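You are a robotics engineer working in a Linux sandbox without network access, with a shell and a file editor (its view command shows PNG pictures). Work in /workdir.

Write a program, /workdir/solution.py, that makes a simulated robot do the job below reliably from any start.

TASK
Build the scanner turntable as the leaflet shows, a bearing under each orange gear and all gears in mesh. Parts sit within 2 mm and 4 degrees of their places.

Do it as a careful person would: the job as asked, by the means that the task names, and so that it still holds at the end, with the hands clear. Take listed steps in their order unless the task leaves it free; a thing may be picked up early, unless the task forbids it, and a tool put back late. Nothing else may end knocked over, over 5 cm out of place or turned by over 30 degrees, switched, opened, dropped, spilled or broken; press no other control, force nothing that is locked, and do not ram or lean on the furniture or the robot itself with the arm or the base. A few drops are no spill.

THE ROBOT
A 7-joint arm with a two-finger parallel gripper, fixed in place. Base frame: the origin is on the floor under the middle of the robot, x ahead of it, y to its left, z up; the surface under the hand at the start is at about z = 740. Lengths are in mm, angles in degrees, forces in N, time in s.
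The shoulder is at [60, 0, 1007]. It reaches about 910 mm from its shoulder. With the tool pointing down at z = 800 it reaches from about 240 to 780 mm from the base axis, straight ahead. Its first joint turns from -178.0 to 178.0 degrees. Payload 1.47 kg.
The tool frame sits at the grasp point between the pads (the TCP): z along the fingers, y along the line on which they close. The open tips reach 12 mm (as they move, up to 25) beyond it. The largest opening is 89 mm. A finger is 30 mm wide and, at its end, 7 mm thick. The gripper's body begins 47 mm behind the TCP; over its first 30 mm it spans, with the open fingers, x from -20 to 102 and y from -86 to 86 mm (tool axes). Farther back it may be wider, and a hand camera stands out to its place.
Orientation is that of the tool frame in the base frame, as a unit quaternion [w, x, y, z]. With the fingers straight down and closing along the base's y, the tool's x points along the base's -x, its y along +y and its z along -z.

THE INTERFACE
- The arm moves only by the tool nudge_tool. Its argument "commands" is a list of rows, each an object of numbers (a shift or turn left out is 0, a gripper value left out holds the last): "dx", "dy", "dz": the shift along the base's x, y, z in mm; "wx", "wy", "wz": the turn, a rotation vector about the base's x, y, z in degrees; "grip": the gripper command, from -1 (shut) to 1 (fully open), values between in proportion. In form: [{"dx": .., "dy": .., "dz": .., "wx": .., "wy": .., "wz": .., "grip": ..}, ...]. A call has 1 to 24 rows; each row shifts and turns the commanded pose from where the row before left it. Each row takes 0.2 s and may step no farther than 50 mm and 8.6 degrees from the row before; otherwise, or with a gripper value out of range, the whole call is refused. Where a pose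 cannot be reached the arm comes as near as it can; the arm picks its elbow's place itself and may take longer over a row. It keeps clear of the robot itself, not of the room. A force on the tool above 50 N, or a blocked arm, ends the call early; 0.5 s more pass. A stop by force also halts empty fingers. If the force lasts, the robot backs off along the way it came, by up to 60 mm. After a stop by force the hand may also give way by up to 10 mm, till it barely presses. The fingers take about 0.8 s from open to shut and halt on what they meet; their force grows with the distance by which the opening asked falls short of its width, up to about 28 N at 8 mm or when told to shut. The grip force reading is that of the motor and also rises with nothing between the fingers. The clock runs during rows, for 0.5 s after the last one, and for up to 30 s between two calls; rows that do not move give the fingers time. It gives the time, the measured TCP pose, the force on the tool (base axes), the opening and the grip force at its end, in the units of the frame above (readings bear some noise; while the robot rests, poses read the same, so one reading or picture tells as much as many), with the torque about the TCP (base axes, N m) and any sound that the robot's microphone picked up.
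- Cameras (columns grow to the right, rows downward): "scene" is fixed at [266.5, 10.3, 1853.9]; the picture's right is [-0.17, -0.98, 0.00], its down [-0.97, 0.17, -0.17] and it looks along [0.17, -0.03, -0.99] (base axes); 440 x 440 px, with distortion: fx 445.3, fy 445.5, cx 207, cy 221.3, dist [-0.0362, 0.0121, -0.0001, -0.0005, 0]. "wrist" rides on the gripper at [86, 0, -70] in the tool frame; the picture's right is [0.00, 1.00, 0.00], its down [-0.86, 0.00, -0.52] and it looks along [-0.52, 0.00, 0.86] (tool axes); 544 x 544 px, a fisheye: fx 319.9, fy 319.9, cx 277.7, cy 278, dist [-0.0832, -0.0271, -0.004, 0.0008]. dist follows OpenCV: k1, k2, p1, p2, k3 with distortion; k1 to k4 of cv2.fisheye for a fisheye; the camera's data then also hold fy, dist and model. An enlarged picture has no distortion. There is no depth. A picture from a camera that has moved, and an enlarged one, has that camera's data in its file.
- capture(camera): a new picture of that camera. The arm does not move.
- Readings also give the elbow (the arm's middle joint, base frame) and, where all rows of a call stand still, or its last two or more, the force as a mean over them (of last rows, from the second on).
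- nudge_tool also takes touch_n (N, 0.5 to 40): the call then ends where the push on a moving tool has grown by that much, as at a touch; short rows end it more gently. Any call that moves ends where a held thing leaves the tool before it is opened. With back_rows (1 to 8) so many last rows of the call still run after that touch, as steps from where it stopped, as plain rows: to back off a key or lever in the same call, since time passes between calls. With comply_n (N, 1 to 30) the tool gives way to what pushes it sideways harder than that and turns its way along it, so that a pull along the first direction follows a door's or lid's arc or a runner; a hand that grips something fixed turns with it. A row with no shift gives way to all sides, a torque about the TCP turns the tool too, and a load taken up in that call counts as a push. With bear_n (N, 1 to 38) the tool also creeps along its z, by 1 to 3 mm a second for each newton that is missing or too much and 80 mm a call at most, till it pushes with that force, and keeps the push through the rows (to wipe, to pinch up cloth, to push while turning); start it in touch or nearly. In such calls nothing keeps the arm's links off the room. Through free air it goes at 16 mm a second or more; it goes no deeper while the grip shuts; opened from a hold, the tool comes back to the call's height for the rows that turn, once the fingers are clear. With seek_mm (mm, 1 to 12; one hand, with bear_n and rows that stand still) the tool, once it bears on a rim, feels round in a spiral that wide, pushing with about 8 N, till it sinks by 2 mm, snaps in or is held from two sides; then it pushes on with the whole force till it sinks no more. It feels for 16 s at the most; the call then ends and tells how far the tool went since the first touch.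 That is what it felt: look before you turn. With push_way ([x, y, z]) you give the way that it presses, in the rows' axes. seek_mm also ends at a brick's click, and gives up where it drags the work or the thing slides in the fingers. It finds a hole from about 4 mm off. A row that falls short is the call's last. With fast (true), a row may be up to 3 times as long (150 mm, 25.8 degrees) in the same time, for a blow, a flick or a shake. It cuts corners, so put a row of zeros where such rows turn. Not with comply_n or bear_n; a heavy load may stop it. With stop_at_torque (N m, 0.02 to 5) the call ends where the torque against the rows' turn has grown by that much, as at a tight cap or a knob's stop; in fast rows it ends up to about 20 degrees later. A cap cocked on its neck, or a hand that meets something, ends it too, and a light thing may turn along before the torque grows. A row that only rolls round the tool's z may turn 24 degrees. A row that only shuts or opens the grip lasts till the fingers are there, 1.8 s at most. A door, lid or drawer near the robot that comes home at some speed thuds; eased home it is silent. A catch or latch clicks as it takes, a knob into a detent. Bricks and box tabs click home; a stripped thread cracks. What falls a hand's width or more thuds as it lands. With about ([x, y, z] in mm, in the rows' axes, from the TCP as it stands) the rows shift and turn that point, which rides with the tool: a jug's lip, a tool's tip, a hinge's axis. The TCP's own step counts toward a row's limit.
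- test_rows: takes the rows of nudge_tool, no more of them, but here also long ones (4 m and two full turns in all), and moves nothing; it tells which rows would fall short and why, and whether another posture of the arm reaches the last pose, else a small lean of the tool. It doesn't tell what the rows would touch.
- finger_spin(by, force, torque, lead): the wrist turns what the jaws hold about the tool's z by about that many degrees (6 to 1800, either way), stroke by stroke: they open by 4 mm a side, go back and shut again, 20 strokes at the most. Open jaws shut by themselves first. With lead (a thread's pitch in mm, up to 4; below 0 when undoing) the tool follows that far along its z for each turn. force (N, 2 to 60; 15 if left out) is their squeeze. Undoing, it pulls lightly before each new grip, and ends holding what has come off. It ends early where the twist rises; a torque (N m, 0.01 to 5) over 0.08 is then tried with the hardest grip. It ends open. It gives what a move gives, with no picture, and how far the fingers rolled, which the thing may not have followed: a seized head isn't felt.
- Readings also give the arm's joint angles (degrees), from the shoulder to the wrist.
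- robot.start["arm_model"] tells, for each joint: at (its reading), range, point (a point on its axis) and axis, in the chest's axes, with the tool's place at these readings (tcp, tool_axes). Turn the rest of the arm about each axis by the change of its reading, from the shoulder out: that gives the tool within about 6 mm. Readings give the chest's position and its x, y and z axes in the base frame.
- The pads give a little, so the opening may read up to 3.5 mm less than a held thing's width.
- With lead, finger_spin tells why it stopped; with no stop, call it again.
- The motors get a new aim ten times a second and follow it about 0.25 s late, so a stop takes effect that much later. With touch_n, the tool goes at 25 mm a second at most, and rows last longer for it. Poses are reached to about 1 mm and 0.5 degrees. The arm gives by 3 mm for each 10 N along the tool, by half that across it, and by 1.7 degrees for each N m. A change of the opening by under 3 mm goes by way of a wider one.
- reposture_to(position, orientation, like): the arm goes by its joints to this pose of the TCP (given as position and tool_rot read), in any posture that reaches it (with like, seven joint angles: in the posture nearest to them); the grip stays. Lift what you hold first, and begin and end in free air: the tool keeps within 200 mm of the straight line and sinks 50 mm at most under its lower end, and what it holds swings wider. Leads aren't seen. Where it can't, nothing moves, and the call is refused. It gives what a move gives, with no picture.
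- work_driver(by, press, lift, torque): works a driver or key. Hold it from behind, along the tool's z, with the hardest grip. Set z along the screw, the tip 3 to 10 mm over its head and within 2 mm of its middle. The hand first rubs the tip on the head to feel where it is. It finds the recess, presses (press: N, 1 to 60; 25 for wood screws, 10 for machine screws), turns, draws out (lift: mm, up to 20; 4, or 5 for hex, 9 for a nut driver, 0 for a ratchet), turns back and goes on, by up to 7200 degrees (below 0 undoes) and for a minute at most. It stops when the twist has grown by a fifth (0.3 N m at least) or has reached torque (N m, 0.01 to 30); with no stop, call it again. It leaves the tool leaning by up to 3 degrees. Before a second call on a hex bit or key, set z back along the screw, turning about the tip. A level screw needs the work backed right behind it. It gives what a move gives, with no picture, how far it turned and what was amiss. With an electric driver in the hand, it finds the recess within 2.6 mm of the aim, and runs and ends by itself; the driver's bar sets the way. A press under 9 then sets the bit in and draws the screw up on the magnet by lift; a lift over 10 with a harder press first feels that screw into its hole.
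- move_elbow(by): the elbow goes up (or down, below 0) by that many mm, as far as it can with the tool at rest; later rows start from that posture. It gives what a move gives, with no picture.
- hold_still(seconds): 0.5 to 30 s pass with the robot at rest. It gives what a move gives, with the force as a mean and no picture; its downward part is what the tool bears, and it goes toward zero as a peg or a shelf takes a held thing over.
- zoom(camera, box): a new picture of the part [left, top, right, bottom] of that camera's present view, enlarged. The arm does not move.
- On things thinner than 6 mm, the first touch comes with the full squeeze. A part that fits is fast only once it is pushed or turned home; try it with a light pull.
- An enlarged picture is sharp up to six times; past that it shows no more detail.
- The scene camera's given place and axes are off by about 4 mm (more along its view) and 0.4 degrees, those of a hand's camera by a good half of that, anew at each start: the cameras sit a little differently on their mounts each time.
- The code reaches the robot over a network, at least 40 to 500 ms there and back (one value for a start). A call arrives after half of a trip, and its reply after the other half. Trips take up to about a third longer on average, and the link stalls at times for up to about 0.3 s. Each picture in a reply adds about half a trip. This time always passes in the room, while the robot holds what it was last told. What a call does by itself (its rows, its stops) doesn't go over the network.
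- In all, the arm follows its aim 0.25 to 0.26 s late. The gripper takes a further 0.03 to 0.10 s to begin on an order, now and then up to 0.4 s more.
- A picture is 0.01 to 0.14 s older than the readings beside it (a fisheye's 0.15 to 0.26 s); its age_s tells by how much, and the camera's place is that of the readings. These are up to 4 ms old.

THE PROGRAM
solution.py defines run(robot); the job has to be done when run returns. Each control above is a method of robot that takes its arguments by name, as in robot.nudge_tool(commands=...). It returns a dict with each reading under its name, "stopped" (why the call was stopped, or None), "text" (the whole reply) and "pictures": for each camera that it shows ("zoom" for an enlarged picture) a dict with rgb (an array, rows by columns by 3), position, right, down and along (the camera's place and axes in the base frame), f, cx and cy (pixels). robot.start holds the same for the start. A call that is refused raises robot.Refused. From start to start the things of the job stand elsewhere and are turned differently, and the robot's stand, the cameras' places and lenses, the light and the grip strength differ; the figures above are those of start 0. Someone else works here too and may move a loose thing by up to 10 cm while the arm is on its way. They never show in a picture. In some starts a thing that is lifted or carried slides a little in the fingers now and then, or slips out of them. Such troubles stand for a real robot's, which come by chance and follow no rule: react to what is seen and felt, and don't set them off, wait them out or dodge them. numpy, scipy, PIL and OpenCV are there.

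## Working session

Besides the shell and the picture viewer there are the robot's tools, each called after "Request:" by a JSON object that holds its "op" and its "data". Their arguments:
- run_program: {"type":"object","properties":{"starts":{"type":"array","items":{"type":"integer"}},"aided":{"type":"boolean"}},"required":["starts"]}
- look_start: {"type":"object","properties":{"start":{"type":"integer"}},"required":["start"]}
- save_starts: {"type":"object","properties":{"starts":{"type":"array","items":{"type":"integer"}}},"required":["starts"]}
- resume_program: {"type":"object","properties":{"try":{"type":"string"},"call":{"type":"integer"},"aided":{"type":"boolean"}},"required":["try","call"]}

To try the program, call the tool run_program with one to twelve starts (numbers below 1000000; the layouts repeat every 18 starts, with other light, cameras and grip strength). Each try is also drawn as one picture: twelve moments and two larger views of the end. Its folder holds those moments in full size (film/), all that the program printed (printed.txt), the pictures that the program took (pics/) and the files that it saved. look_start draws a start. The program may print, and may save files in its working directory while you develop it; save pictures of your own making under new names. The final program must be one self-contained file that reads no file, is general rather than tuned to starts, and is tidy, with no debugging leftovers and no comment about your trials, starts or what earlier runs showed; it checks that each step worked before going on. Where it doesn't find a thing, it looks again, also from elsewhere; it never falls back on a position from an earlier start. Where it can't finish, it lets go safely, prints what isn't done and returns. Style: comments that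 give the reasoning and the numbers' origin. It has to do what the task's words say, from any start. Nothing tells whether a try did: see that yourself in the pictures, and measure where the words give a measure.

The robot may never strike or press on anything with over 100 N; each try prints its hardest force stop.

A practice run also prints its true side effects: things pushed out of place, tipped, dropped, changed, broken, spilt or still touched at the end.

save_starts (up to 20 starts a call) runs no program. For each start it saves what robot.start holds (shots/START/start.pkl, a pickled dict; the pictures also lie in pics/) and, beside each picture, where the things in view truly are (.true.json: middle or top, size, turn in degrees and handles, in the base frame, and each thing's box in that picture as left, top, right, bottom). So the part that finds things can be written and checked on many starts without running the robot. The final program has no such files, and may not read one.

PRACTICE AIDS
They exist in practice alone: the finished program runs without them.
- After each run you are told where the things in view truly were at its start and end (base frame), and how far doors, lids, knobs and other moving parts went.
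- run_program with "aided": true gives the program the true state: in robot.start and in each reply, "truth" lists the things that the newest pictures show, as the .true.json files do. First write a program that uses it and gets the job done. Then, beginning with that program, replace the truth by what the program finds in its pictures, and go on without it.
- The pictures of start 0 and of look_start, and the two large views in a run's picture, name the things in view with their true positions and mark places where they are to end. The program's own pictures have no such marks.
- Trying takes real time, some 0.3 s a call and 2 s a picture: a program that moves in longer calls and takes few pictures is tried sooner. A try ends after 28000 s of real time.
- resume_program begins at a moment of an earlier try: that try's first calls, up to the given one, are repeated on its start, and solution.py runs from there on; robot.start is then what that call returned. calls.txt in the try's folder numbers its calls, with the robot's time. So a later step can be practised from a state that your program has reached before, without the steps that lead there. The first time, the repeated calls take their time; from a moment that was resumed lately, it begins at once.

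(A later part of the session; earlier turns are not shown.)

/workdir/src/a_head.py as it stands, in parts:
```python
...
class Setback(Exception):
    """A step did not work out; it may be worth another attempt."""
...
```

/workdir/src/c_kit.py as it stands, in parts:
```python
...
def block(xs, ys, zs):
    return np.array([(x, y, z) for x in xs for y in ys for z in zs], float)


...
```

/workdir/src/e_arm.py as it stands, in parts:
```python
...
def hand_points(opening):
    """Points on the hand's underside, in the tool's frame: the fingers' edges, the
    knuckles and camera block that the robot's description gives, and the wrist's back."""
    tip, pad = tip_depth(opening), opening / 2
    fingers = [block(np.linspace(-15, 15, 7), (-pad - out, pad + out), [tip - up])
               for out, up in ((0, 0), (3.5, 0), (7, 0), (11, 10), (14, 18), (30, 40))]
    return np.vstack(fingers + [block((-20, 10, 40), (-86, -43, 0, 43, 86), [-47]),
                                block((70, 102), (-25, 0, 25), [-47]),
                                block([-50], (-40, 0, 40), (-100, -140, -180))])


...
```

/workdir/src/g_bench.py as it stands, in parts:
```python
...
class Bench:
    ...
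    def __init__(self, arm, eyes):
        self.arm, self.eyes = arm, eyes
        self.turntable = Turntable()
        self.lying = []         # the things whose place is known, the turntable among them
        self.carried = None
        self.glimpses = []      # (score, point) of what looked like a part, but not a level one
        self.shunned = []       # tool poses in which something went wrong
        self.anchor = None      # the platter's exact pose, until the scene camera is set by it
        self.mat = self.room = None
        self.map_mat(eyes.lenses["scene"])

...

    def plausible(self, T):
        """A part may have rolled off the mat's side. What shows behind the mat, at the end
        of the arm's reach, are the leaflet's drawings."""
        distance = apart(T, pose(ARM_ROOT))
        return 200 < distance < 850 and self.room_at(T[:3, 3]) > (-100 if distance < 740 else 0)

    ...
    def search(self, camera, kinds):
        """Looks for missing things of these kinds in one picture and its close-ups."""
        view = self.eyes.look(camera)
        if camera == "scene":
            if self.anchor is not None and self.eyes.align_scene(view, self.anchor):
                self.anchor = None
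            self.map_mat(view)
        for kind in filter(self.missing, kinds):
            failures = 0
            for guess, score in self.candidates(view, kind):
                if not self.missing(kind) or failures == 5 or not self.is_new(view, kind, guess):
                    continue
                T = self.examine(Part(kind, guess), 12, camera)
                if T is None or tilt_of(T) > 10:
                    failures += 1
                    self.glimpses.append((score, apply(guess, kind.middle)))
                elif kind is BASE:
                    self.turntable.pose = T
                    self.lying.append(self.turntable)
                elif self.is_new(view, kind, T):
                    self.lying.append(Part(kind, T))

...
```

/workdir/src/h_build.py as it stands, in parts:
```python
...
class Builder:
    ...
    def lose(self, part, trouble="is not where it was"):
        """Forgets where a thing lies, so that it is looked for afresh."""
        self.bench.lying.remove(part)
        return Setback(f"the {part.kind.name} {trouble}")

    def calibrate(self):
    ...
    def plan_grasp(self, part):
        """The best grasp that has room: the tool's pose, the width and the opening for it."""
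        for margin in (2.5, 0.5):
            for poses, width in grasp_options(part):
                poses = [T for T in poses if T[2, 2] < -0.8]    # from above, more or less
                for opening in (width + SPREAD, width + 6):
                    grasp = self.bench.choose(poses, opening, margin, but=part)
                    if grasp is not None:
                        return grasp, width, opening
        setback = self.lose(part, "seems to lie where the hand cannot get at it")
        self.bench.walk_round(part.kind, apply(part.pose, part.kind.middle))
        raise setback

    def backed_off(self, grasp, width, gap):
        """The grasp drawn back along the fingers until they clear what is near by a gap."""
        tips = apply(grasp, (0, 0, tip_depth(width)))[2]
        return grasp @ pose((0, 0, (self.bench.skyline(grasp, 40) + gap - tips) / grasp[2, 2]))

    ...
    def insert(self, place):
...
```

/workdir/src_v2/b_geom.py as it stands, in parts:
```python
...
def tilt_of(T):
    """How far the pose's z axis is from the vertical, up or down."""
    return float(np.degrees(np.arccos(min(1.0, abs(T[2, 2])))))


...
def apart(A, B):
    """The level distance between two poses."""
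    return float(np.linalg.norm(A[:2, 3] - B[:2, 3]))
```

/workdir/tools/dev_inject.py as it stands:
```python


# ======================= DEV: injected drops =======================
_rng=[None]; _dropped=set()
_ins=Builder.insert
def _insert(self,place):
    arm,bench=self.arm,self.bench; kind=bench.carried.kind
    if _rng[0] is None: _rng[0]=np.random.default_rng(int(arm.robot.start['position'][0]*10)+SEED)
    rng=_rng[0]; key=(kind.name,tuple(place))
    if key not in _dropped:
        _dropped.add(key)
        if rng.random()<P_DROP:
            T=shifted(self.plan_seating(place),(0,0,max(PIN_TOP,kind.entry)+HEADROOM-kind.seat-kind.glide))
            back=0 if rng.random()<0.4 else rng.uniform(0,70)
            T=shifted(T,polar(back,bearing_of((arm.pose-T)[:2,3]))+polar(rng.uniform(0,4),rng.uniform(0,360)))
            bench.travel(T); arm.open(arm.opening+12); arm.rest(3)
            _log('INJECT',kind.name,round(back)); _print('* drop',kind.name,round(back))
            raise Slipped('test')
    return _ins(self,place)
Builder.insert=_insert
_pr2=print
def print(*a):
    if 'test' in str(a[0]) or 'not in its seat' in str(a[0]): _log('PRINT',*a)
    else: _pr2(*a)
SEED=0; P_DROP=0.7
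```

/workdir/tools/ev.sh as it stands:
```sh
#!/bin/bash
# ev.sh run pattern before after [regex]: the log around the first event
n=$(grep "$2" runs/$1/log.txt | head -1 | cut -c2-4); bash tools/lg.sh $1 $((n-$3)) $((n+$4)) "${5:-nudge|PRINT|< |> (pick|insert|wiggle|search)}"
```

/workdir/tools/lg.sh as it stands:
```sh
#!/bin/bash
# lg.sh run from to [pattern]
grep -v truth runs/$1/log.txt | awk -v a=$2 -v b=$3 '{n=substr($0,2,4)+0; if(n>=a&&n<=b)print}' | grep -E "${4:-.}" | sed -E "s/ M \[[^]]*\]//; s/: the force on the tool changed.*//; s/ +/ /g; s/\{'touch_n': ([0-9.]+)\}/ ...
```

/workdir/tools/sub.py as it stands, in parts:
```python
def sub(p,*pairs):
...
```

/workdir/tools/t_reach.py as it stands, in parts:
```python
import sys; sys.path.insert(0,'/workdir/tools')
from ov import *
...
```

```bash
cd /workdir && for f in $(grep -l "slipped out" runs/0{14,15,19,20,21,22,23,24,25}_*/log.txt); do r=$(echo $f | cut -d/ -f2); for n in $(grep "slipped out" $f | cut -c2-4); do echo "== $r $n"; bash tools/lg.sh $r $((n-5)) $n "nudge|> (insert|pick)" | cut -c1-90 | tail -5; done; done
```

```text
== 014_start0 32
[ 29 41] nudge 1 [512.8, -324.0, 766.8] F [-0.4, 0.1, 0.6] w 21.2 j7 -111.7 
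[ 29 41] > insert 
[ 30 43] nudge 3 [511.6, -324.1, 841.2] F [0.9, -0.1, -0.1] w 21.2 j7 -114.0 
[ 31 46] nudge 15 [591.4, 52.6, 841.5] F [-0.2, 0.4, 0.5] w 0.0 j7 1.1 stopped in row 15: 
[ 32 48] nudge 3 [591.3, 52.3, 841.5] F [-0.2, 0.0, -0.3] w 0.0 j7 1.1 
== 019_start10 57
[ 54 100] nudge 3 [452.4, 176.2, 780.8] F [-0.3, 0.8, 0.6] w 37.6 j7 12.2 
[ 55 102] nudge 5 t4 [451.9, 176.9, 766.8] F [0.8, 0.4, -1.0] w 37.6 j7 14.3 
[ 56 103] nudge 1 [452.1, 176.9, 766.5] F [-0.1, 0.5, -0.9] w 21.7 j7 14.4 
[ 56 103] > insert 
[ 57 105] nudge 3 [452.6, 177.1, 840.6] F [-0.8, 0.8, 0.0] w 0.2 j7 6.9 
== 019_start9 110
[105 156] nudge 3 [448.6, 216.6, 846.3] F [-0.5, 0.3, -0.4] w 33.3 j7 13.2 
[106 159] nudge 10 [594.4, 54.3, 847.9] F [0.5, 0.3, 0.8] w 33.3 j7 33.3 
[109 163] nudge 10 [595.5, 52.9, 849.1] F [-0.7, 0.3, 0.4] w 0.0 j7 -21.0 stopped in row 1
[110 164] nudge 3 [595.7, 52.7, 849.0] F [0.5, 0.3, 0.3] w 0.0 j7 -21.0 
== 021_start11 129
[126 192] nudge 1 [569.3, 202.0, 772.2] F [-0.2, -0.1, -1.1] w 33.6 j7 -8.5 
[126 192] > insert 
[127 193] nudge 3 [569.3, 202.2, 844.5] F [1.9, 0.2, -0.3] w 33.6 j7 -10.4 
[128 197] nudge 21 [599.1, 43.4, 846.7] F [-0.4, -0.3, 0.0] w 0.0 j7 64.6 stopped in row 1
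[129 199] nudge 3 [599.0, 44.7, 846.7] F [0.2, 0.8, -0.3] w 0.0 j7 64.6 
== 021_start11 146
[143 218] nudge 1 [601.8, 51.7, 806.6] F [0.7, -0.1, 0.3] w 33.5 j7 -48.8 
[143 218] > insert 
[144 219] nudge 2 [601.8, 52.6, 847.9] F [0.1, -0.2, 0.9] w 33.5 j7 -49.3 
[145 221] nudge 24 [603.7, 37.1, 846.4] F [0.0, 0.1, -0.1] w 0.2 j7 -5.1 stopped in row 9:
[146 222] nudge 3 [603.7, 37.3, 846.5] F [0.5, -0.5, -0.7] w 0.2 j7 -5.1 
== 021_start14 276
[271 417] nudge 3 [675.0, 331.3, 815.3] F [-0.3, -0.3, 0.2] w 23.6 j7 -14.1 
[273 419] nudge 3 [666.6, 327.0, 803.3] F [0.4, 0.8, 0.1] w 23.6 j7 -15.2 
[274 421] nudge 7 t4 [666.5, 327.5, 783.5] F [-0.4, -0.1, -0.9] w 23.6 j7 -15.6 
[275 423] nudge 1 [666.8, 326.9, 783.3] F [0.0, 0.5, 1.0] w 7.3 j7 -15.6 
[276 424] nudge 3 [667.2, 326.7, 857.8] F [0.5, -0.1, -0.6] w 0.0 j7 -14.5 
== 024_start19 37
[ 34 52] nudge 1 [410.2, 167.1, 765.9] F [0.2, -0.5, -0.1] w 21.9 j7 15.0 
[ 34 52] > insert 
[ 35 53] nudge 3 [410.2, 166.1, 840.6] F [-0.8, 0.2, -0.6] w 21.9 j7 -15.4 
[ 36 55] nudge 9 [562.0, 66.0, 840.1] F [0.0, 0.9, 1.0] w 0.3 j7 -15.6 stopped in row 9: t
[ 37 57] nudge 3 [561.9, 65.9, 840.1] F [1.1, 0.7, -0.4] w 0.3 j7 -15.6 
```

```bash
cd /workdir && bash tools/ev.sh 025_start17 "closed to 7" 6 14 "nudge.* t4|nudge 1 |PRINT|< "; grep "truth ball" runs/025_start17/log.txt | grep -v "690.0\|391\|387" | awk '{k=$(NF-4)$(NF-3)$NF; if(!(k in s))print; s[k]=1}' | tail -8;  bash tools/ev.sh 025_start11 "made out" 12 22 "nudge.* t[34]|nudge 1 |PRINT|< (exam|plan)|planet gear F"; grep "truth planet" runs/025_start11/log.txt | awk '{k=$(NF-4)$(NF-3)$NF; if(!(k in s))print; s[k]=1}' | tail -12
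```

```text
[111 146] nudge 1 [474.8, 92.2, 889.3] F [0.2, -1.1, 0.1] w 38.0 j7 -146.5 
[114 152] < examine (472.62,92.62,779.18) y2.0 t30.0
[114 152] < plan_grasp (485.57,90.34,801.96) y-9.5 t30.0 w22 o38.0
[117 158] nudge 1 [487.4, 93.3, 805.4] F [0.0, 5.7, 6.5] w 7.4 j7 -22.8 
[117 158] PRINT Trying again: the fingers closed to 7 mm, not on the bearing.
[118 159] nudge 1 [487.4, 93.4, 805.4] F [0.4, -0.3, 1.1] w 15.1 j7 -22.8 
[119 161] < plan_grasp (485.57,90.34,801.96) y170.5 t30.0 w22 o38.0
[120 162] nudge 1 [486.6, 92.2, 864.7] F [-0.6, 0.1, 0.2] w 38.1 j7 -21.4 
[124 170] < examine (468.64,104.18,779.03) y-2.3 t30.8
[124 170] < plan_grasp (476.49,108.17,806.07) y20.2 t36.8 w22 o38.0
[125 171] nudge 1 [507.4, 85.6, 842.7] F [-0.1, 1.2, -0.2] w 38.1 j7 -175.5 
[128 177] < examine (468.44,103.71,779.25) y-2.3 t30.8
[128 177] < plan_grasp (476.30,107.70,806.29) y20.2 t36.8 w22 o38.0
[130 181] PRINT Trying again: the hand met something beside the bearing.
[131 182] < plan_grasp (477.39,105.80,806.16) y-135.2 t36.6 w22 o38.0
[ 65    87]       truth ball bearing [458.0, 97.0, 779.0] -172.0 0
[ 79   102]       truth ball bearing [457.0, 97.0, 779.0] -171.0 0
[ 79   102]       truth ball bearing [475.0, 92.0, 782.0] 9.0 30
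[124   170]       truth ball bearing [457.0, 92.0, 779.0] -170.0 0
[124   170]       truth ball bearing [471.0, 104.0, 782.0] 3.0 31
[134   189]       truth ball bearing [457.0, 93.0, 779.0] -170.0 0
[134   189]       truth ball bearing [471.0, 104.0, 782.0] 3.0 30
[146   212]       truth ball bearing [472.0, 104.0, 782.0] 3.0 30
[202 315] fit 202 planet gear F (703.10,30.53,814.19) y10.6 t0.7 0.90 #200
[203 316] nudge 1 [705.0, 29.5, 841.8] F [-0.7, 0.2, -0.2] w 41.6 j7 25.1 
[207 323] fit 207 planet gear F (705.59,30.12,812.30) y177.5 t0.4 0.89 #211
[208 325] nudge 1 [703.1, 31.1, 841.8] F [0.3, 0.2, 0.6] w 41.6 j7 -132.1 
[212 331] fit 212 planet gear F (712.10,26.90,803.08) y44.3 t18.9 0.14 #222
[212 331] PRINT Trying again: the planet gear cannot be made out in the fingers.
[213 333] nudge 1 [705.6, 33.4, 842.3] F [0.2, -0.1, 0.8] w 41.6 j7 2.9 
[218 345] nudge 1 [329.7, 265.6, 764.2] F [0.9, -0.7, 0.2] w 57.6 j7 -33.2 
[220 349] < plan_grasp (330.73,262.57,764.76) y104.1 t0.0 w41.6 o57.6
[222 351] fit 222 planet gear F (331.12,263.84,739.64) y122.3 t0.5 0.99 #223
[222 351] < examine (331.04,264.05,740.00) y122.2 t0.0
[222 351] < plan_grasp (331.04,264.05,764.76) y104.2 t0.0 w41.6 o57.6
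[225 356] nudge 1 [330.6, 264.2, 766.4] F [0.5, -0.6, -0.1] w 41.8 j7 -37.1 
[230 362] fit 230 planet gear F (705.26,32.97,814.57) y177.6 t0.1 0.92 #234
[234 371] nudge 1 [702.2, 32.1, 800.8] F [-0.2, -0.7, -0.2] w 47.6 j7 -132.8 
[  4     8]       truth planet gear [476.0, 80.0, 747.0] -53.0 0
[  4     8]       truth planet gear [478.0, -51.0, 747.0] -71.0 0
[  4     8]       truth planet gear [388.0, -46.0, 747.0] 28.0 0
[165   264]       truth planet gear [651.0, 4.0, 783.0] -62.0 0
[179   284]       truth planet gear [638.0, 41.0, 789.0] -66.0 28
[201   315]       truth planet gear [702.0, 31.0, 821.0] 34.0 0
[206   323]       truth planet gear [704.0, 30.0, 820.0] -158.0 0
[211   331]       truth planet gear [704.0, 33.0, 821.0] 59.0 0
[222   351]       truth planet gear [330.0, 264.0, 747.0] 146.0 0
[238   378]       truth planet gear [703.0, 32.0, 783.0] -158.0 0
```

```bash
cd /workdir && bash tools/lg.sh 025_start17 114 150 "touch|PRINT|< plan"; bash tools/lg.sh 025_start11 238 262 "PRINT|< (plan|exa)|planet gear F|> walk|> search" | grep -v None | head -30; bash tools/lg.sh 025_start11 175 198 "PRINT|< (plan|exa)|planet gear F|> walk|> search" | grep -v None | head -30
```

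```text
[114 152] < plan_grasp (485.57,90.34,801.96) y-9.5 t30.0 w22 o38.0
[116 156] nudge 11 t4 [486.2, 91.1, 802.7] F [0.0, 1.1, 0.4] w 38.0 j7 -22.8 
[117 158] PRINT Trying again: the fingers closed to 7 mm, not on the bearing.
[119 161] < plan_grasp (485.57,90.34,801.96) y170.5 t30.0 w22 o38.0
[124 170] < plan_grasp (476.49,108.17,806.07) y20.2 t36.8 w22 o38.0
[128 177] < plan_grasp (476.30,107.70,806.29) y20.2 t36.8 w22 o38.0
[130 181] nudge 10 t4 [478.9, 109.2, 810.3] F [0.4, 0.1, -0.6] w 38.1 j7 -29.0 stopped in row 10
[130 181] PRINT Trying again: the hand met something beside the bearing.
[131 182] < plan_grasp (477.39,105.80,806.16) y-135.2 t36.6 w22 o38.0
[134 189] < plan_grasp (478.02,106.18,805.73) y-135.5 t36.6 w22 o38.0
[136 192] nudge 10 t4 [486.7, 111.1, 818.4] F [0.7, 0.6, 0.3] w 38.1 j7 114.4 stopped in row 7
[136 192] PRINT Trying again: the hand met something beside the bearing.
[137 194] < plan_grasp (476.93,108.07,805.86) y19.9 t36.8 w22 o38.0
[140 200] < plan_grasp (476.80,108.13,805.91) y19.6 t36.8 w22 o38.0
[142 204] nudge 10 t4 [481.7, 110.6, 813.6] F [0.5, -0.2, 0.3] w 38.1 j7 -28.9 stopped in row 9
[142 204] PRINT Trying again: the hand met something beside the bearing.
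[143 205] < plan_grasp (477.89,106.23,805.79) y-135.8 t36.6 w22 o38.0
[146 212] < plan_grasp (478.04,106.34,805.68) y-136.1 t36.6 w22 o38.0
[148 215] nudge 10 t4 [486.9, 110.4, 818.8] F [0.9, 0.5, 0.4] w 38.1 j7 114.9 stopped in row 7
[148 215] PRINT Stopped: the hand met something beside the bearing.
[150 218] PRINT Not done: bearing, bearing, sun gear, planet gear, planet gear, planet gear, ring gear, keeper, platter.
[238 378] fit 238 planet gear F (704.07,31.38,775.18) y-62.3 t0.4 0.90 #247
[238 378] PRINT The planet gear is in its place.
[238 378] < plan_grasp (636.02,39.45,814.76) y-91.0 t0.0 w41.6 o57.6
[242 387] fit 242 planet gear F (642.87,34.20,790.03) y2.7 t6.2 0.36 #249
[242 387] PRINT Trying again: the planet gear is not where it was.
[243 389] > search wrist 
[245 389] fit 245 planet gear F (642.10,35.47,789.11) y-2.5 t8.6 0.34 #250
[246 389] fit 246 planet gear F (641.40,41.47,780.48) y-13.8 t20.7 0.47 #251
[247 389] fit 247 planet gear F (152.69,516.92,741.26) y-5.7 t5.9 0.17 #252
[248 389] fit 248 planet gear F (674.88,-153.52,740.00) y0.0 t0.0 0.00 #253
[249 389] fit 249 planet gear F (642.35,67.36,747.50) y7.6 t7.2 0.23 #254
[250 397] > search scene 
[252 397] fit 252 planet gear F (635.52,39.65,789.25) y10.9 t14.3 0.86 #255
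[252 397] < examine (635.52,39.65,790.00) y10.9 t0.0
[252 397] < plan_grasp (635.52,39.65,814.76) y64.9 t0.0 w41.6 o57.6
[254 403] fit 254 planet gear F (646.48,49.32,794.77) y17.3 t5.9 0.31 #256
[254 403] PRINT Trying again: the planet gear is not where it was.
[255 404] > search wrist 
[257 404] fit 257 planet gear F (646.35,48.92,796.00) y-5.8 t7.9 0.28 #257
[258 404] fit 258 planet gear F (641.81,40.11,782.32) y11.8 t27.6 0.57 #258
[258 404] < examine (641.81,40.11,782.32) y11.8 t27.6
[259 404] fit 259 planet gear F (625.96,24.06,739.58) y-10.7 t10.2 0.19 #259
[260 404] fit 260 planet gear F (618.84,-158.36,738.75) y-4.2 t3.1 0.21 #260
[261 404] fit 261 planet gear F (623.79,-140.17,752.27) y-1.9 t4.3 0.22 #261
[262 412] > search scene 
[176 281] PRINT Looking where it fell: test.
[179 284] fit 179 planet gear F (696.02,33.90,775.61) y-69.9 t0.3 0.03 #166
[179 284] fit 179 planet gear F (695.55,34.06,781.23) y-70.0 t0.4 0.02 #167
[179 284] fit 179 planet gear F (694.51,31.86,787.53) y-72.5 t0.6 0.03 #168
[181 288] fit 181 planet gear F (695.36,34.41,775.24) y-66.8 t0.5 0.03 #180
[181 288] fit 181 planet gear F (693.50,32.77,780.98) y-73.3 t1.9 0.02 #181
[181 288] fit 181 planet gear F (692.71,34.03,786.62) y-70.1 t1.5 0.02 #182
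[181 288] PRINT Trying again: the planet gear is not in its seat.
[181 288] > search wrist 
[183 288] fit 183 planet gear F (642.92,41.26,781.99) y7.9 t13.5 0.26 #183
[184 288] fit 184 planet gear F (640.20,40.40,778.44) y9.5 t7.7 0.46 #184
[185 288] fit 185 planet gear F (630.89,43.10,745.40) y-5.1 t9.2 0.20 #185
[186 288] fit 186 planet gear F (661.82,-342.75,744.51) y7.4 t4.8 0.28 #186
[187 288] fit 187 planet gear F (690.58,-203.89,751.10) y-1.1 t0.6 0.22 #187
[188 296] > search scene 
[190 296] fit 190 planet gear F (636.02,39.45,789.12) y11.0 t11.9 0.81 #188
[190 296] < examine (636.02,39.45,790.00) y11.0 t0.0
[190 296] < plan_grasp (389.42,-47.68,764.76) y-14.1 t0.0 w41.6 o57.6
[194 303] fit 194 planet gear F (388.51,-46.02,739.71) y3.5 t0.2 1.00 #189
[194 303] < examine (388.71,-46.09,740.00) y3.6 t0.0
[194 303] < plan_grasp (388.71,-46.09,764.76) y-14.4 t0.0 w41.6 o57.6
```

```bash
cd /workdir && cat > /tmp/p.py <<'EOF'
import sys; sys.path.insert(0,'/workdir/tools')
from sub import sub
sub('e_arm.py',
 (('    fingers = [block(np.linspace(-15, 15, 7)','    return np.vstack(fingers'),
 '''    fingers = [block(np.linspace(-15, 15, 7), (-pad - out, pad + out), [tip - up])
               for up in range(0, 41, 5)
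               for out in np.linspace(0, np.interp(up, (0, 10, 18, 40), (7, 11, 14, 30)), 3)]
'''))
sub('g_bench.py',
 ('''        self.shunned = [] ''','''        self.doubted = []       # poses in which a part seemed to lie until the hand came near
        self.shunned = [] '''),
 ('''                if T is None or tilt_of(T) > 10:
''','''                if T is None or tilt_of(T) > 10 or self.in_doubt(kind, T):
'''),
 ('''    def plausible(self, T):''','''    def in_doubt(self, kind, T):
        return any(part.kind is kind and apart(part.pose, T) < 12 for part in self.doubted)

    def plausible(self, T):'''),
 ('# poses in which a part seemed to lie until the hand came near','# parts as they seemed to lie until the hand came near'),
 ('# (score, point) of what looked like a part, but not a level one','# (score, point) of what resembled a part, but needs a closer look'))
sub('h_build.py',
 ('''        self.bench.lying.remove(part)
        return Setback(f"the {part.kind.name} {trouble}")''','''        self.bench.lying.remove(part)
        self.bench.doubted.append(part)
        return Setback(f"the {part.kind.name} {trouble}")'''),
 (('''        setback = self.lose(part, "seems''','''    def backed_off'''),'''        raise self.lose(part, "lies where the hand cannot get at it")

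'''))
EOF
python3 /tmp/p.py; sed -i 's/^SEED=0/SEED=1/' tools/dev_inject.py; bash tools/build.sh tools/dev_log.py tools/dev_inject.py
```

```text
(no output)
```

Request:
{"op": "run_program", "data": {"starts": [23,24,25,26,28,32], "aided": true}}

```text
start 23: the program ran to its end; ended at 267 s after 180 calls; force stops 1, the hardest at 68 N; side effects: tt base is still touched; tt sun is still touched; picture: runs/026_start23/film.png
truly, at the start (base frame, mm): turntable base middle [696.0, 75.0, 770.0], turned 115.0 degrees; ball bearing middle [540.0, 270.0, 743.0], turned -153.0 degrees; planet gear middle [483.0, -13.0, 747.0], turned -144.0 degrees; ball bearing middle [628.0, 232.0, 743.0], turned -134.0 degrees; planet gear middle [404.0, 17.0, 747.0], turned 25.0 degrees; ball bearing middle [533.0, -93.0, 743.0], turned -122.0 degrees; planet gear middle [384.0, -120.0, 747.0], turned -19.0 degrees; sun gear middle [518.0, 105.0, 747.0], turned 129.0 degrees; ring gear middle [612.0, 375.0, 755.0], turned 99.0 degrees; gear keeper middle [454.0, 254.0, 744.0], turned 144.0 degrees; turntable platter middle [712.0, -127.0, 758.0], turned 33.0 degrees
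truly, at the end (base frame, mm): turntable base middle [384.0, 411.0, 770.0], turned -14.0 degrees; ball bearing middle [409.0, 387.0, 779.0], turned 90.0 degrees; ball bearing middle [392.0, 443.0, 779.0], turned -12.0 degrees; ball bearing middle [352.0, 401.0, 779.0], turned 1.0 degrees; sun gear middle [410.0, 417.0, 793.0], turned 2.0 degrees; ring gear middle [612.0, 375.0, 755.0], turned 99.0 degrees; gear keeper middle [454.0, 254.0, 744.0], turned 144.0 degrees; turntable platter middle [712.0, -127.0, 758.0], turned 33.0 degrees
* drop bearing 0
* drop bearing 24
* drop sun gear 13
Trying again: the arm did not get there (stopped in row 2: the held thing left the tool; the commanded pose is now the measured one).
Trying again: the arm did not get there (out of reach).
Trying again: the arm did not get there (out of reach).
Trying again: the arm did not get there (out of reach).
Stopped: the arm did not get there (out of reach).
Trying again: the arm did not get there (out of reach).
Trying again: the arm did not get there (out of reach).
Trying again: the arm did not get there (out of reach).
Trying again: the arm did not get there (out of reach).
Trying again: the arm did not get there (out of reach).
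Stopped: the arm did not get there (stopped in row 2: the force on the tool passed its limit at 68 N (the readings are from after the stop); the commanded pose is now the measured one).
Not done: sun gear, planet gear, planet gear, planet gear, ring gear, keeper, platter.
calls 180 t 266.9 cpu 13

start 24: the program ran to its end; ended at 458 s after 321 calls; force stops 0; side effects: none; picture: runs/026_start24/film.png
truly, at the start (base frame, mm): turntable base middle [604.0, 99.0, 770.0], turned -81.0 degrees; ball bearing middle [473.0, 152.0, 743.0], turned -137.0 degrees; planet gear middle [452.0, -81.0, 747.0], turned -104.0 degrees; ball bearing middle [391.0, 26.0, 743.0], turned 146.0 degrees; planet gear middle [451.0, 72.0, 747.0], turned -164.0 degrees; ball bearing middle [723.0, 105.0, 743.0], turned 103.0 degrees; planet gear middle [497.0, -174.0, 747.0], turned -179.0 degrees; sun gear middle [410.0, 396.0, 747.0], turned -58.0 degrees; ring gear middle [622.0, 318.0, 755.0], turned 163.0 degrees; gear keeper middle [462.0, 248.0, 744.0], turned 18.0 degrees; turntable platter middle [628.0, -82.0, 758.0], turned 0.0 degrees; leaflet middle [859.0, 120.0, 873.0], turned -90.0 degrees; stepper driver middle [516.0, -319.0, 756.0], turned -93.0 degrees; stepper driver middle [564.0, -320.0, 756.0], turned -86.0 degrees
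truly, at the end (base frame, mm): turntable base middle [602.0, 102.0, 770.0], turned -82.0 degrees; ball bearing middle [636.0, 107.0, 779.0], turned -157.0 degrees; planet gear middle [582.0, 129.0, 783.0], turned -4.0 degrees; ball bearing middle [582.0, 129.0, 779.0], turned 139.0 degrees; planet gear middle [636.0, 107.0, 783.0], turned -172.0 degrees; ball bearing middle [590.0, 71.0, 779.0], turned 40.0 degrees; planet gear middle [590.0, 71.0, 783.0], turned 21.0 degrees; sun gear middle [602.0, 102.0, 783.0], turned 53.0 degrees; ring gear middle [622.0, 318.0, 755.0], turned 163.0 degrees; gear keeper middle [460.0, 248.0, 744.0], turned 19.0 degrees; turntable platter middle [628.0, -82.0, 758.0], turned 0.0 degrees; leaflet middle [859.0, 120.0, 873.0], turned -90.0 degrees
* drop bearing 27
* drop bearing 32
* drop bearing 0
* drop sun gear 69
* drop planet gear 0
* drop planet gear 0
* drop planet gear 16
Trying again: the arm did not get there (out of reach).
Trying again: the arm did not get there (out of reach).
Trying again: the arm did not get there (out of reach).
Trying again: the arm did not get there (out of reach).
Trying again: the arm did not get there (out of reach).
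Stopped: the arm did not get there (out of reach).
Trying again: the arm did not get there (out of reach).
Trying again: the arm did not get there (out of reach).
Trying again: the arm did not get there (out of reach).
Not done: ring gear, keeper, platter.
calls 321 t 458.4 cpu 33

start 25: the program ran to its end; ended at 567 s after 333 calls; force stops 0; side effects: none; picture: runs/026_start25/film.png
truly, at the start (base frame, mm): turntable base middle [586.0, 192.0, 770.0], turned 57.0 degrees; ball bearing middle [391.0, 67.0, 743.0], turned -82.0 degrees; planet gear middle [701.0, -58.0, 747.0], turned 96.0 degrees; ball bearing middle [658.0, 37.0, 743.0], turned 164.0 degrees; planet gear middle [383.0, 128.0, 747.0], turned 144.0 degrees; ball bearing middle [725.0, 103.0, 743.0], turned 93.0 degrees; planet gear middle [431.0, -10.0, 747.0], turned 146.0 degrees; sun gear middle [468.0, 388.0, 747.0], turned 164.0 degrees; ring gear middle [629.0, 398.0, 755.0], turned 160.0 degrees; gear keeper middle [432.0, 219.0, 744.0], turned 73.0 degrees; turntable platter middle [565.0, -73.0, 758.0], turned -13.0 degrees; stepper driver middle [516.0, -319.0, 756.0], turned -93.0 degrees; stepper driver middle [564.0, -320.0, 756.0], turned -86.0 degrees; stepper driver middle [518.0, -378.0, 756.0], turned -96.0 degrees; antistatic pad middle [540.0, -350.0, 742.0], turned -90.0 degrees; stepper driver middle [563.0, -380.0, 756.0], turned -83.0 degrees
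truly, at the end (base frame, mm): turntable platter middle [586.0, 191.0, 814.0], turned 16.0 degrees; leaflet middle [858.0, 129.0, 873.0], turned -88.0 degrees; magnifying glass middle [820.0, -220.0, 749.0], turned 176.0 degrees
* drop bearing 0
* drop bearing 47
* drop sun gear 48
* drop planet gear 60
* drop planet gear 0
* drop ring gear 0
* drop keeper 0
* drop platter 0
The turntable is built.
calls 333 t 567.1 cpu 25

start 26: the program ran to its end; ended at 689 s after 480 calls; force stops 0; side effects: none; picture: runs/026_start26/film.png
truly, at the start (base frame, mm): turntable base middle [595.0, 240.0, 770.0], turned -97.0 degrees; ball bearing middle [654.0, 388.0, 743.0], turned 178.0 degrees; planet gear middle [720.0, 304.0, 747.0], turned -146.0 degrees; ball bearing middle [730.0, 192.0, 743.0], turned -180.0 degrees; planet gear middle [460.0, -9.0, 747.0], turned 68.0 degrees; ball bearing middle [475.0, 245.0, 743.0], turned -62.0 degrees; planet gear middle [441.0, 113.0, 747.0], turned 116.0 degrees; sun gear middle [449.0, 343.0, 747.0], turned -94.0 degrees; ring gear middle [530.0, 489.0, 755.0], turned -102.0 degrees; gear keeper middle [360.0, 224.0, 744.0], turned 53.0 degrees; turntable platter middle [605.0, -41.0, 758.0], turned 10.0 degrees; leaflet middle [867.0, 220.0, 873.0], turned -89.0 degrees
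truly, at the end (base frame, mm): turntable base middle [603.0, 239.0, 770.0], turned -94.0 degrees; turntable platter middle [603.0, 237.0, 814.0], turned 67.0 degrees; leaflet middle [867.0, 220.0, 873.0], turned -89.0 degrees; magnifying glass middle [820.0, -120.0, 749.0], turned 176.0 degrees; stepper driver middle [564.0, -220.0, 756.0], turned -86.0 degrees
* drop bearing 1
* drop bearing 15
* drop bearing 0
* drop planet gear 19
* drop planet gear 28
* drop planet gear 34
* drop ring gear 0
* drop keeper 63
* drop platter 0
The turntable is built.
calls 480 t 688.9 cpu 61

start 28: the program ran to its end; ended at 543 s after 340 calls; force stops 0; side effects: none; picture: runs/026_start28/film.png
truly, at the start (base frame, mm): turntable base middle [627.0, -16.0, 770.0], turned 104.0 degrees; ball bearing middle [452.0, 177.0, 743.0], turned -44.0 degrees; planet gear middle [383.0, -300.0, 747.0], turned -144.0 degrees; ball bearing middle [776.0, 64.0, 743.0], turned 72.0 degrees; planet gear middle [551.0, -163.0, 747.0], turned -171.0 degrees; ball bearing middle [457.0, -99.0, 743.0], turned -74.0 degrees; planet gear middle [506.0, -261.0, 747.0], turned -155.0 degrees; sun gear middle [517.0, 131.0, 747.0], turned -147.0 degrees; ring gear middle [604.0, 298.0, 755.0], turned 175.0 degrees; gear keeper middle [734.0, 196.0, 744.0], turned -3.0 degrees; turntable platter middle [689.0, -236.0, 758.0], turned 16.0 degrees; stepper driver middle [566.0, -469.0, 756.0], turned -93.0 degrees; stepper driver middle [614.0, -470.0, 756.0], turned -86.0 degrees; stepper driver middle [568.0, -528.0, 756.0], turned -96.0 degrees; antistatic pad middle [590.0, -500.0, 742.0], turned -90.0 degrees
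truly, at the end (base frame, mm): turntable base middle [627.0, -16.0, 770.0], turned 104.0 degrees; turntable platter middle [625.0, -15.0, 814.0], turned 72.0 degrees; leaflet middle [926.0, -23.0, 873.0], turned -90.0 degrees; magnifying glass middle [870.0, -370.0, 749.0], turned 176.0 degrees; stepper driver middle [614.0, -470.0, 756.0], turned -86.0 degrees; stepper driver middle [566.0, -469.0, 756.0], turned -93.0 degrees
* drop bearing 0
* drop sun gear 20
* drop planet gear 0
* drop keeper 22
Trying again: the keeper is not where it was.
Trying again: the keeper cannot be seated as it is held.
* drop platter 0
The turntable is built.
calls 340 t 542.8 cpu 93

start 32: the program ran to its end; ended at 548 s after 394 calls; force stops 0; side effects: none; picture: runs/026_start32/film.png
truly, at the start (base frame, mm): turntable base middle [554.0, 81.0, 770.0], turned -90.0 degrees; ball bearing middle [323.0, 135.0, 743.0], turned -82.0 degrees; planet gear middle [427.0, 138.0, 747.0], turned 61.0 degrees; ball bearing middle [334.0, -191.0, 743.0], turned 44.0 degrees; planet gear middle [475.0, -240.0, 747.0], turned -4.0 degrees; ball bearing middle [574.0, 284.0, 743.0], turned 19.0 degrees; planet gear middle [523.0, -74.0, 747.0], turned -114.0 degrees; sun gear middle [465.0, 251.0, 747.0], turned -84.0 degrees; ring gear middle [694.0, 276.0, 755.0], turned -122.0 degrees; gear keeper middle [342.0, -50.0, 744.0], turned 140.0 degrees; turntable platter middle [653.0, -98.0, 758.0], turned 18.0 degrees; stepper driver middle [516.0, -419.0, 756.0], turned -93.0 degrees; stepper driver middle [564.0, -420.0, 756.0], turned -86.0 degrees; antistatic pad middle [540.0, -450.0, 742.0], turned -90.0 degrees; stepper driver middle [518.0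, -478.0, 756.0], turned -96.0 degrees; stepper driver middle [563.0, -480.0, 756.0], turned -83.0 degrees
truly, at the end (base frame, mm): turntable base middle [553.0, 81.0, 770.0], turned -90.0 degrees; ring gear middle [553.0, 81.0, 789.0], turned -94.0 degrees; turntable platter middle [553.0, 80.0, 814.0], turned -45.0 degrees; leaflet middle [867.0, -43.0, 873.0], turned -90.0 degrees
* drop bearing 0
* drop bearing 66
* drop sun gear 68
* drop planet gear 12
Looking where it fell: the part slipped out of the fingers.
* drop platter 43
The turntable is built.
calls 394 t 548.5 cpu 55
```

```bash
cd /workdir && bash tools/ev.sh 026_start23 "did not get there" 22 14 "nudge|PRINT|< (plan|exam|line)|> (put|ins)"; echo; bash tools/ev.sh 026_start24 "did not get there" 5 12 "nudge|PRINT|< (plan|exam|line)|> (put|ins)"
```

```text
[133 188] nudge 3 [511.1, 104.1, 840.2] F [0.1, -0.7, 0.2] w 33.5 j7 -0.1 
[134 193] nudge 20 [682.0, 81.6, 839.2] F [-0.5, -0.7, 0.0] w 33.5 j7 110.7 
[135 194] nudge 1 [682.0, 81.6, 839.3] F [0.0, 0.4, -0.4] w 45.6 j7 110.7 
[136 195] nudge 3 [682.0, 81.6, 839.2] F [-0.3, -0.5, -0.8] w 45.6 j7 110.7 
[136 195] PRINT Looking where it fell: test.
[137 196] nudge 3 [682.7, 81.8, 865.2] F [0.5, 0.1, -0.3] w 45.6 j7 110.2 
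[137 196] > inspect sun gear 
[138 198] nudge 5 [699.6, 136.9, 883.2] F [0.1, -0.2, 0.0] w 45.6 j7 112.4 
[140 202] nudge 14 [638.1, 89.9, 883.1] F [-0.1, -0.7, -0.2] w 45.6 j7 34.7 
[141 202] PRINT Trying again: the sun gear is not in its seat.
[143 202] < examine (679.95,86.57,776.40) y-14.8 t5.4
[143 202] < plan_grasp (677.75,84.36,804.70) y-91.0 t15.6 w33.5 o49.5
[144 204] nudge 1 [638.2, 89.9, 883.1] F [-0.6, 0.2, -0.2] w 49.7 j7 34.7 
[145 207] nudge 14 [675.1, 95.9, 843.8] F [-0.2, 0.4, 0.4] w 49.7 j7 119.9 
[146 207] < examine (679.40,85.99,776.39) y-15.0 t5.4
[146 207] < plan_grasp (683.46,90.81,802.22) y-150.0 t5.4 w33.5 o49.5
[147 210] nudge 11 [680.9, 93.5, 844.8] F [1.4, 0.1, -0.5] w 49.7 j7 166.5 
[148 210] < examine (679.55,87.00,774.30) y-15.2 t4.2
[148 210] < plan_grasp (678.19,84.92,802.65) y-91.0 t15.5 w33.5 o49.5
[149 213] nudge 11 [675.7, 96.0, 843.9] F [-0.4, 0.1, -0.3] w 49.7 j7 119.5 
[150 213] < examine (679.13,86.75,774.29) y-14.7 t4.2
[150 213] < plan_grasp (677.81,84.68,802.65) y-90.5 t15.5 w33.5 o49.5
[151 214] nudge 3 [676.7, 93.0, 831.7] F [-0.6, -0.5, -1.1] w 49.7 j7 119.3 
[152 217] nudge 11 t4 [676.8, 85.1, 803.6] F [-0.6, 1.1, 0.0] w 49.7 j7 119.9 
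[153 219] nudge 1 [679.1, 85.1, 804.9] F [4.2, 0.3, 0.1] w 35.7 j7 119.8 
[153 219] > insert 
[154 220] nudge 2 [674.7, 85.4, 807.8] F [2.4, 0.4, -4.4] w 34.4 j7 119.1 stopped in row 2: the held thing left the tool; the commanded pose is now the measured one 
[155 221] nudge 3 [673.2, 84.7, 805.9] F [0.5, 0.3, -5.9] w 34.4 j7 119.0 
[155 221] PRINT Trying again: the arm did not get there (stopped in row 2: the held thing left the tool; the commanded pose is now the measured one).
[155 221] > put_down
[156 222] nudge 2 [673.6, 84.7, 846.1] F [0.2, -0.5, -6.4] w 34.4 j7 117.0 
[157 226] nudge 14 [409.4, 406.3, 846.7] F [-0.3, -0.5, -6.5] w 34.4 j7 120.9 
[158 227] nudge 4 [409.2, 408.1, 806.5] F [-7.8, -7.0, 21.2] w 34.4 j7 124.2 
[158 227] PRINT Trying again: the arm did not get there (out of reach).
[158 227] > put_down
[159 228] nudge 2 [409.4, 406.6, 831.9] F [0.6, 1.5, -6.2] w 34.4 j7 122.1 
[159 228] PRINT Trying again: the arm did not get there (out of reach).
[159 228] > put_down
[160 229] nudge 1 [409.0, 406.5, 846.8] F [0.7, 0.1, -5.8] w 34.4 j7 121.3 
[161 231] nudge 8 [414.5, 413.1, 847.5] F [-0.1, -0.9, -6.3] w 34.4 j7 76.2 
[162 233] nudge 4 [415.8, 415.2, 806.7] F [-6.5, -8.1, 19.0] w 34.4 j7 79.4 
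[162 233] PRINT Trying again: the arm did not get there (out of reach).
[162 233] > put_down
[163 234] nudge 2 [414.9, 413.6, 832.4] F [0.5, 0.4, -6.9] w 34.4 j7 76.7 
[163 234] PRINT Stopped: the arm did not get there (out of reach).
[163 234] > put_down
[164 235] nudge 1 [414.3, 413.8, 847.2] F [-0.4, -0.6, -6.7] w 34.4 j7 75.8 
[165 237] nudge 5 [329.8, 316.3, 847.8] F [-0.7, -0.8, -6.5] w 34.4 j7 60.1 
[166 243] nudge 22 [317.3, 318.2, 848.0] F [0.4, 0.1, -5.6] w 34.4 j7 -89.8 
[167 244] nudge 5 [400.4, 420.5, 851.8] F [-0.2, 0.0, 1.8] w 34.4 j7 -71.4 
[168 246] nudge 4 [400.8, 418.3, 806.4] F [-6.0, -11.0, 32.4] w 34.4 j7 -69.4 
[168 246] PRINT Trying again: the arm did not get there (out of reach).
[168 246] > put_down
[169 247] nudge 2 [398.1, 415.8, 830.0] F [-0.4, 0.2, 0.0] w 34.4 j7 -71.1 
[169 247] PRINT Trying again: the arm did not get there (out of reach).
[169 247] > put_down

[307 442] nudge 6 [589.5, 72.4, 811.4] F [0.0, 0.3, -1.0] w 47.7 j7 -42.1 
[308 444] nudge 6 [590.1, 72.2, 863.9] F [-0.5, -0.3, -0.1] w 47.7 j7 -43.8 
[308 444] > inspect planet gear 
[309 446] nudge 6 [599.8, 162.3, 882.5] F [0.2, -0.6, 0.3] w 47.7 j7 -62.2 
[310 446] PRINT The planet gear is in its place.
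[310 446] < plan_grasp (640.78,264.52,783.45) y19.7 t0.0 w7.3 o23.3
[311 448] nudge 1 [599.8, 162.2, 882.6] F [0.9, -0.5, 0.3] w 23.9 j7 -62.2 
[312 449] nudge 16 [599.3, 164.8, 880.7] F [0.0, -0.5, -0.4] w 23.9 j7 -62.3 
[312 449] PRINT Trying again: the arm did not get there (out of reach).
[312 449] < plan_grasp (640.78,264.52,783.45) y19.7 t0.0 w7.3 o23.3
[313 450] nudge 16 [599.7, 172.1, 878.7] F [-0.4, -0.2, 0.3] w 23.9 j7 -68.9 
[313 450] PRINT Trying again: the arm did not get there (out of reach).
[313 450] < plan_grasp (640.78,264.52,783.45) y19.7 t0.0 w7.3 o23.3
[314 451] nudge 14 [599.0, 175.6, 877.5] F [-0.1, 1.0, 0.0] w 23.9 j7 -71.7 
[314 451] PRINT Trying again: the arm did not get there (out of reach).
[314 451] < plan_grasp (640.78,264.52,783.45) y19.7 t0.0 w7.3 o23.3
[315 452] nudge 14 [599.9, 180.4, 874.1] F [-0.1, 0.2, -0.3] w 23.9 j7 -79.9 
[315 452] PRINT Trying again: the arm did not get there (out of reach).
[315 452] < plan_grasp (640.78,264.52,783.45) y19.7 t0.0 w7.3 o23.3
[316 453] nudge 13 [599.6, 183.2, 873.4] F [0.6, -0.3, -0.1] w 23.9 j7 -83.9 
[316 453] PRINT Trying again: the arm did not get there (out of reach).
[316 453] < plan_grasp (640.78,264.52,783.45) y19.7 t0.0 w7.3 o23.3
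[317 454] nudge 12 [600.2, 186.1, 874.4] F [0.2, 0.2, -0.2] w 23.9 j7 -85.8 
[317 454] PRINT Stopped: the arm did not get there (out of reach).
[318 455] nudge 3 [598.4, 185.6, 890.7] F [0.4, -0.1, -0.1] w 23.9 j7 -84.3 
[318 455] PRINT Trying again: the arm did not get there (out of reach).
[319 456] nudge 2 [598.3, 185.6, 898.8] F [0.0, 0.0, 0.3] w 23.9 j7 -82.6 
[319 456] PRINT Trying again: the arm did not get there (out of reach).
[320 457] nudge 2 [596.5, 184.9, 910.1] F [0.5, -0.4, 0.6] w 23.9 j7 -83.6 
[320 457] PRINT Trying again: the arm did not get there (out of reach).
[321 458] nudge 1 [595.5, 185.2, 919.8] F [0.2, 0.1, 0.4] w 23.9 j7 -81.5 
[321 458] PRINT Not done: ring gear, keeper, platter.
```

```bash
cd /workdir && ls runs/026_start24; sed -n '311,313p' runs/026_start24/calls.txt | cut -c1-400; cp solution.py /tmp/sol_dev.py; cat > solution.py <<'EOF'
def run(robot):
    print(robot.start["text"][:900])
    rows=[{"dx":2.5,"dy":6.4,"wz":7}]*16
    print(robot.test_rows(commands=rows)["text"][:900])
    print(robot.nudge_tool(commands=rows)["text"][:1200])
    print([(j["range"]) for j in robot.start["arm_model"]["joints"]] if "arm_model" in robot.start and "joints" in robot.start["arm_model"] else str(robot.start.get("arm_model"))[:900])
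EOF
```

```text
calls.txt
film
film.png
fits.pkl
log.txt
pics
printed.txt
solution.py
311 447.9 s nudge_tool
312 449.3 s nudge_tool
313 450.4 s nudge_tool
```

Request:
{"op": "resume_program", "data": {"try": "026_start24", "call": 311, "aided": true}}

```text
start 24: the program ran to its end; ended at 449 s after 2 calls; force stops 0; side effects: none; picture: runs/027_start24/film.png
truly, at the start (base frame, mm): turntable base middle [604.0, 99.0, 770.0], turned -81.0 degrees; ball bearing middle [473.0, 152.0, 743.0], turned -137.0 degrees; planet gear middle [452.0, -81.0, 747.0], turned -104.0 degrees; ball bearing middle [391.0, 26.0, 743.0], turned 146.0 degrees; planet gear middle [451.0, 72.0, 747.0], turned -164.0 degrees; ball bearing middle [723.0, 105.0, 743.0], turned 103.0 degrees; planet gear middle [497.0, -174.0, 747.0], turned -179.0 degrees; sun gear middle [410.0, 396.0, 747.0], turned -58.0 degrees; ring gear middle [622.0, 318.0, 755.0], turned 163.0 degrees; gear keeper middle [462.0, 248.0, 744.0], turned 18.0 degrees; turntable platter middle [628.0, -82.0, 758.0], turned 0.0 degrees; leaflet middle [859.0, 120.0, 873.0], turned -90.0 degrees; stepper driver middle [516.0, -319.0, 756.0], turned -93.0 degrees; stepper driver middle [564.0, -320.0, 756.0], turned -86.0 degrees
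truly, at the end (base frame, mm): turntable base middle [602.0, 102.0, 770.0], turned -82.0 degrees; planet gear middle [582.0, 129.0, 783.0], turned -4.0 degrees; planet gear middle [636.0, 107.0, 783.0], turned -172.0 degrees; ball bearing middle [590.0, 71.0, 779.0], turned 40.0 degrees; planet gear middle [590.0, 71.0, 783.0], turned 21.0 degrees; sun gear middle [602.0, 102.0, 783.0], turned 53.0 degrees; ring gear middle [622.0, 318.0, 755.0], turned 163.0 degrees; gear keeper middle [460.0, 248.0, 744.0], turned 19.0 degrees; turntable platter middle [628.0, -82.0, 758.0], turned 0.0 degrees; leaflet middle [859.0, 120.0, 873.0], turned -90.0 degrees
t: 447.9
position: [599.7, 162.0, 882.5]
tool_rot: [-0.004, 0.711, -0.703, -0.003]
ft_force: [0.4, -0.6, -0.2]
mean force: [-0.21, -0.21, -0.09]
moment: [0.03, 0.01, -0.03]
width: 23.4
grasp_force: 0.0
joint angles: [8.9, 72.7, 54.9, 24.2, 129.0, -92.3, -62.2]
elbow: [340.1, 84.9, 1069.8]
joints allow a turn about the tool's z of: [240.0, -120.0]
chest position: [-0.0, -0.2, 1006.8]
chest axes: [[1.0, 0.0, 0.0], [0.0, 1.0, 0.0], [0.0, 0.0, 1.0]]
would fall short: row 1, 3, 4, 5, 6, 7, 8, 9, 10, 11, 12, 13, 14, 15, 16 (row 1: joint 6 at its end (1 is at the shoulder); short by 5.0 mm and 3.0 degrees; another posture of the arm reaches the last pose)
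t: 448.8
position: [599.0, 164.6, 882.3]
tool_rot: [-0.004, 0.734, -0.68, -0.003]
ft_force: [0.7, -1.2, 0.1]
moment: [0.0, -0.02, 0.01]
width: 23.4
grasp_force: 0.1
joint angles: [7.4, 71.7, 56.7, 28.1, 127.9, -91.4, -63.8]
elbow: [338.0, 77.8, 1073.7]
out of reach, approached as far as the arm can: row 1 (row 1: the arm is stretched; short by 5.0 mm and 3.0 degrees)
joints allow a turn about the tool's z of: [240.0, -110.0]
chest position: [-0.0, -0.2, 1006.8]
chest axes: [[1.0, 0.0, 0.0], [0.0, 1.0, 0.0], [0.0, 0.0, 1.0]]
{'at': [89.23, -44.88, -64.53, 124.1, -40.08, 81.62, -139.81], 'range': [[-175.0, 175.0], [-116.0, 118.0], [-175.0, 175.0], [-3.0, 181.0], [-175.0, 175.0], [-95.0, 178.0], [-175.0, 175.0]], 'point': [[60.0, 0.0, 0.0], [60.0, 0.0, 0.0], [57.2, -206.7, 207.6], [104.8, -191.4, 223.6], [402.6, -5.5, 232.2], [402.6, -5.5, 232.2], [460.7, 43.5, 135.2]], 'axis': [[0.0, 0.0, 1.0], [-0.9999, 0.0134, 0.0], [-0.0094, -0.7055, 0.7086], [-0.4214, 0.6454, 0.637], [0.7562, 0.6379, -0.146], [-0.6448, 0.7644, 0.0], [-0.0002, -0.0001, -1.0]], 'slides': [False, False, False, False, False, False, False], 'tcp': [460.7, 43.5, -14.6], 'tool_axes': [[-1.0, 0.0007, 0.0002], [0.0007, 1.0, -0.0001], [-0.0002, -0.0001, -1.0]]}
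```

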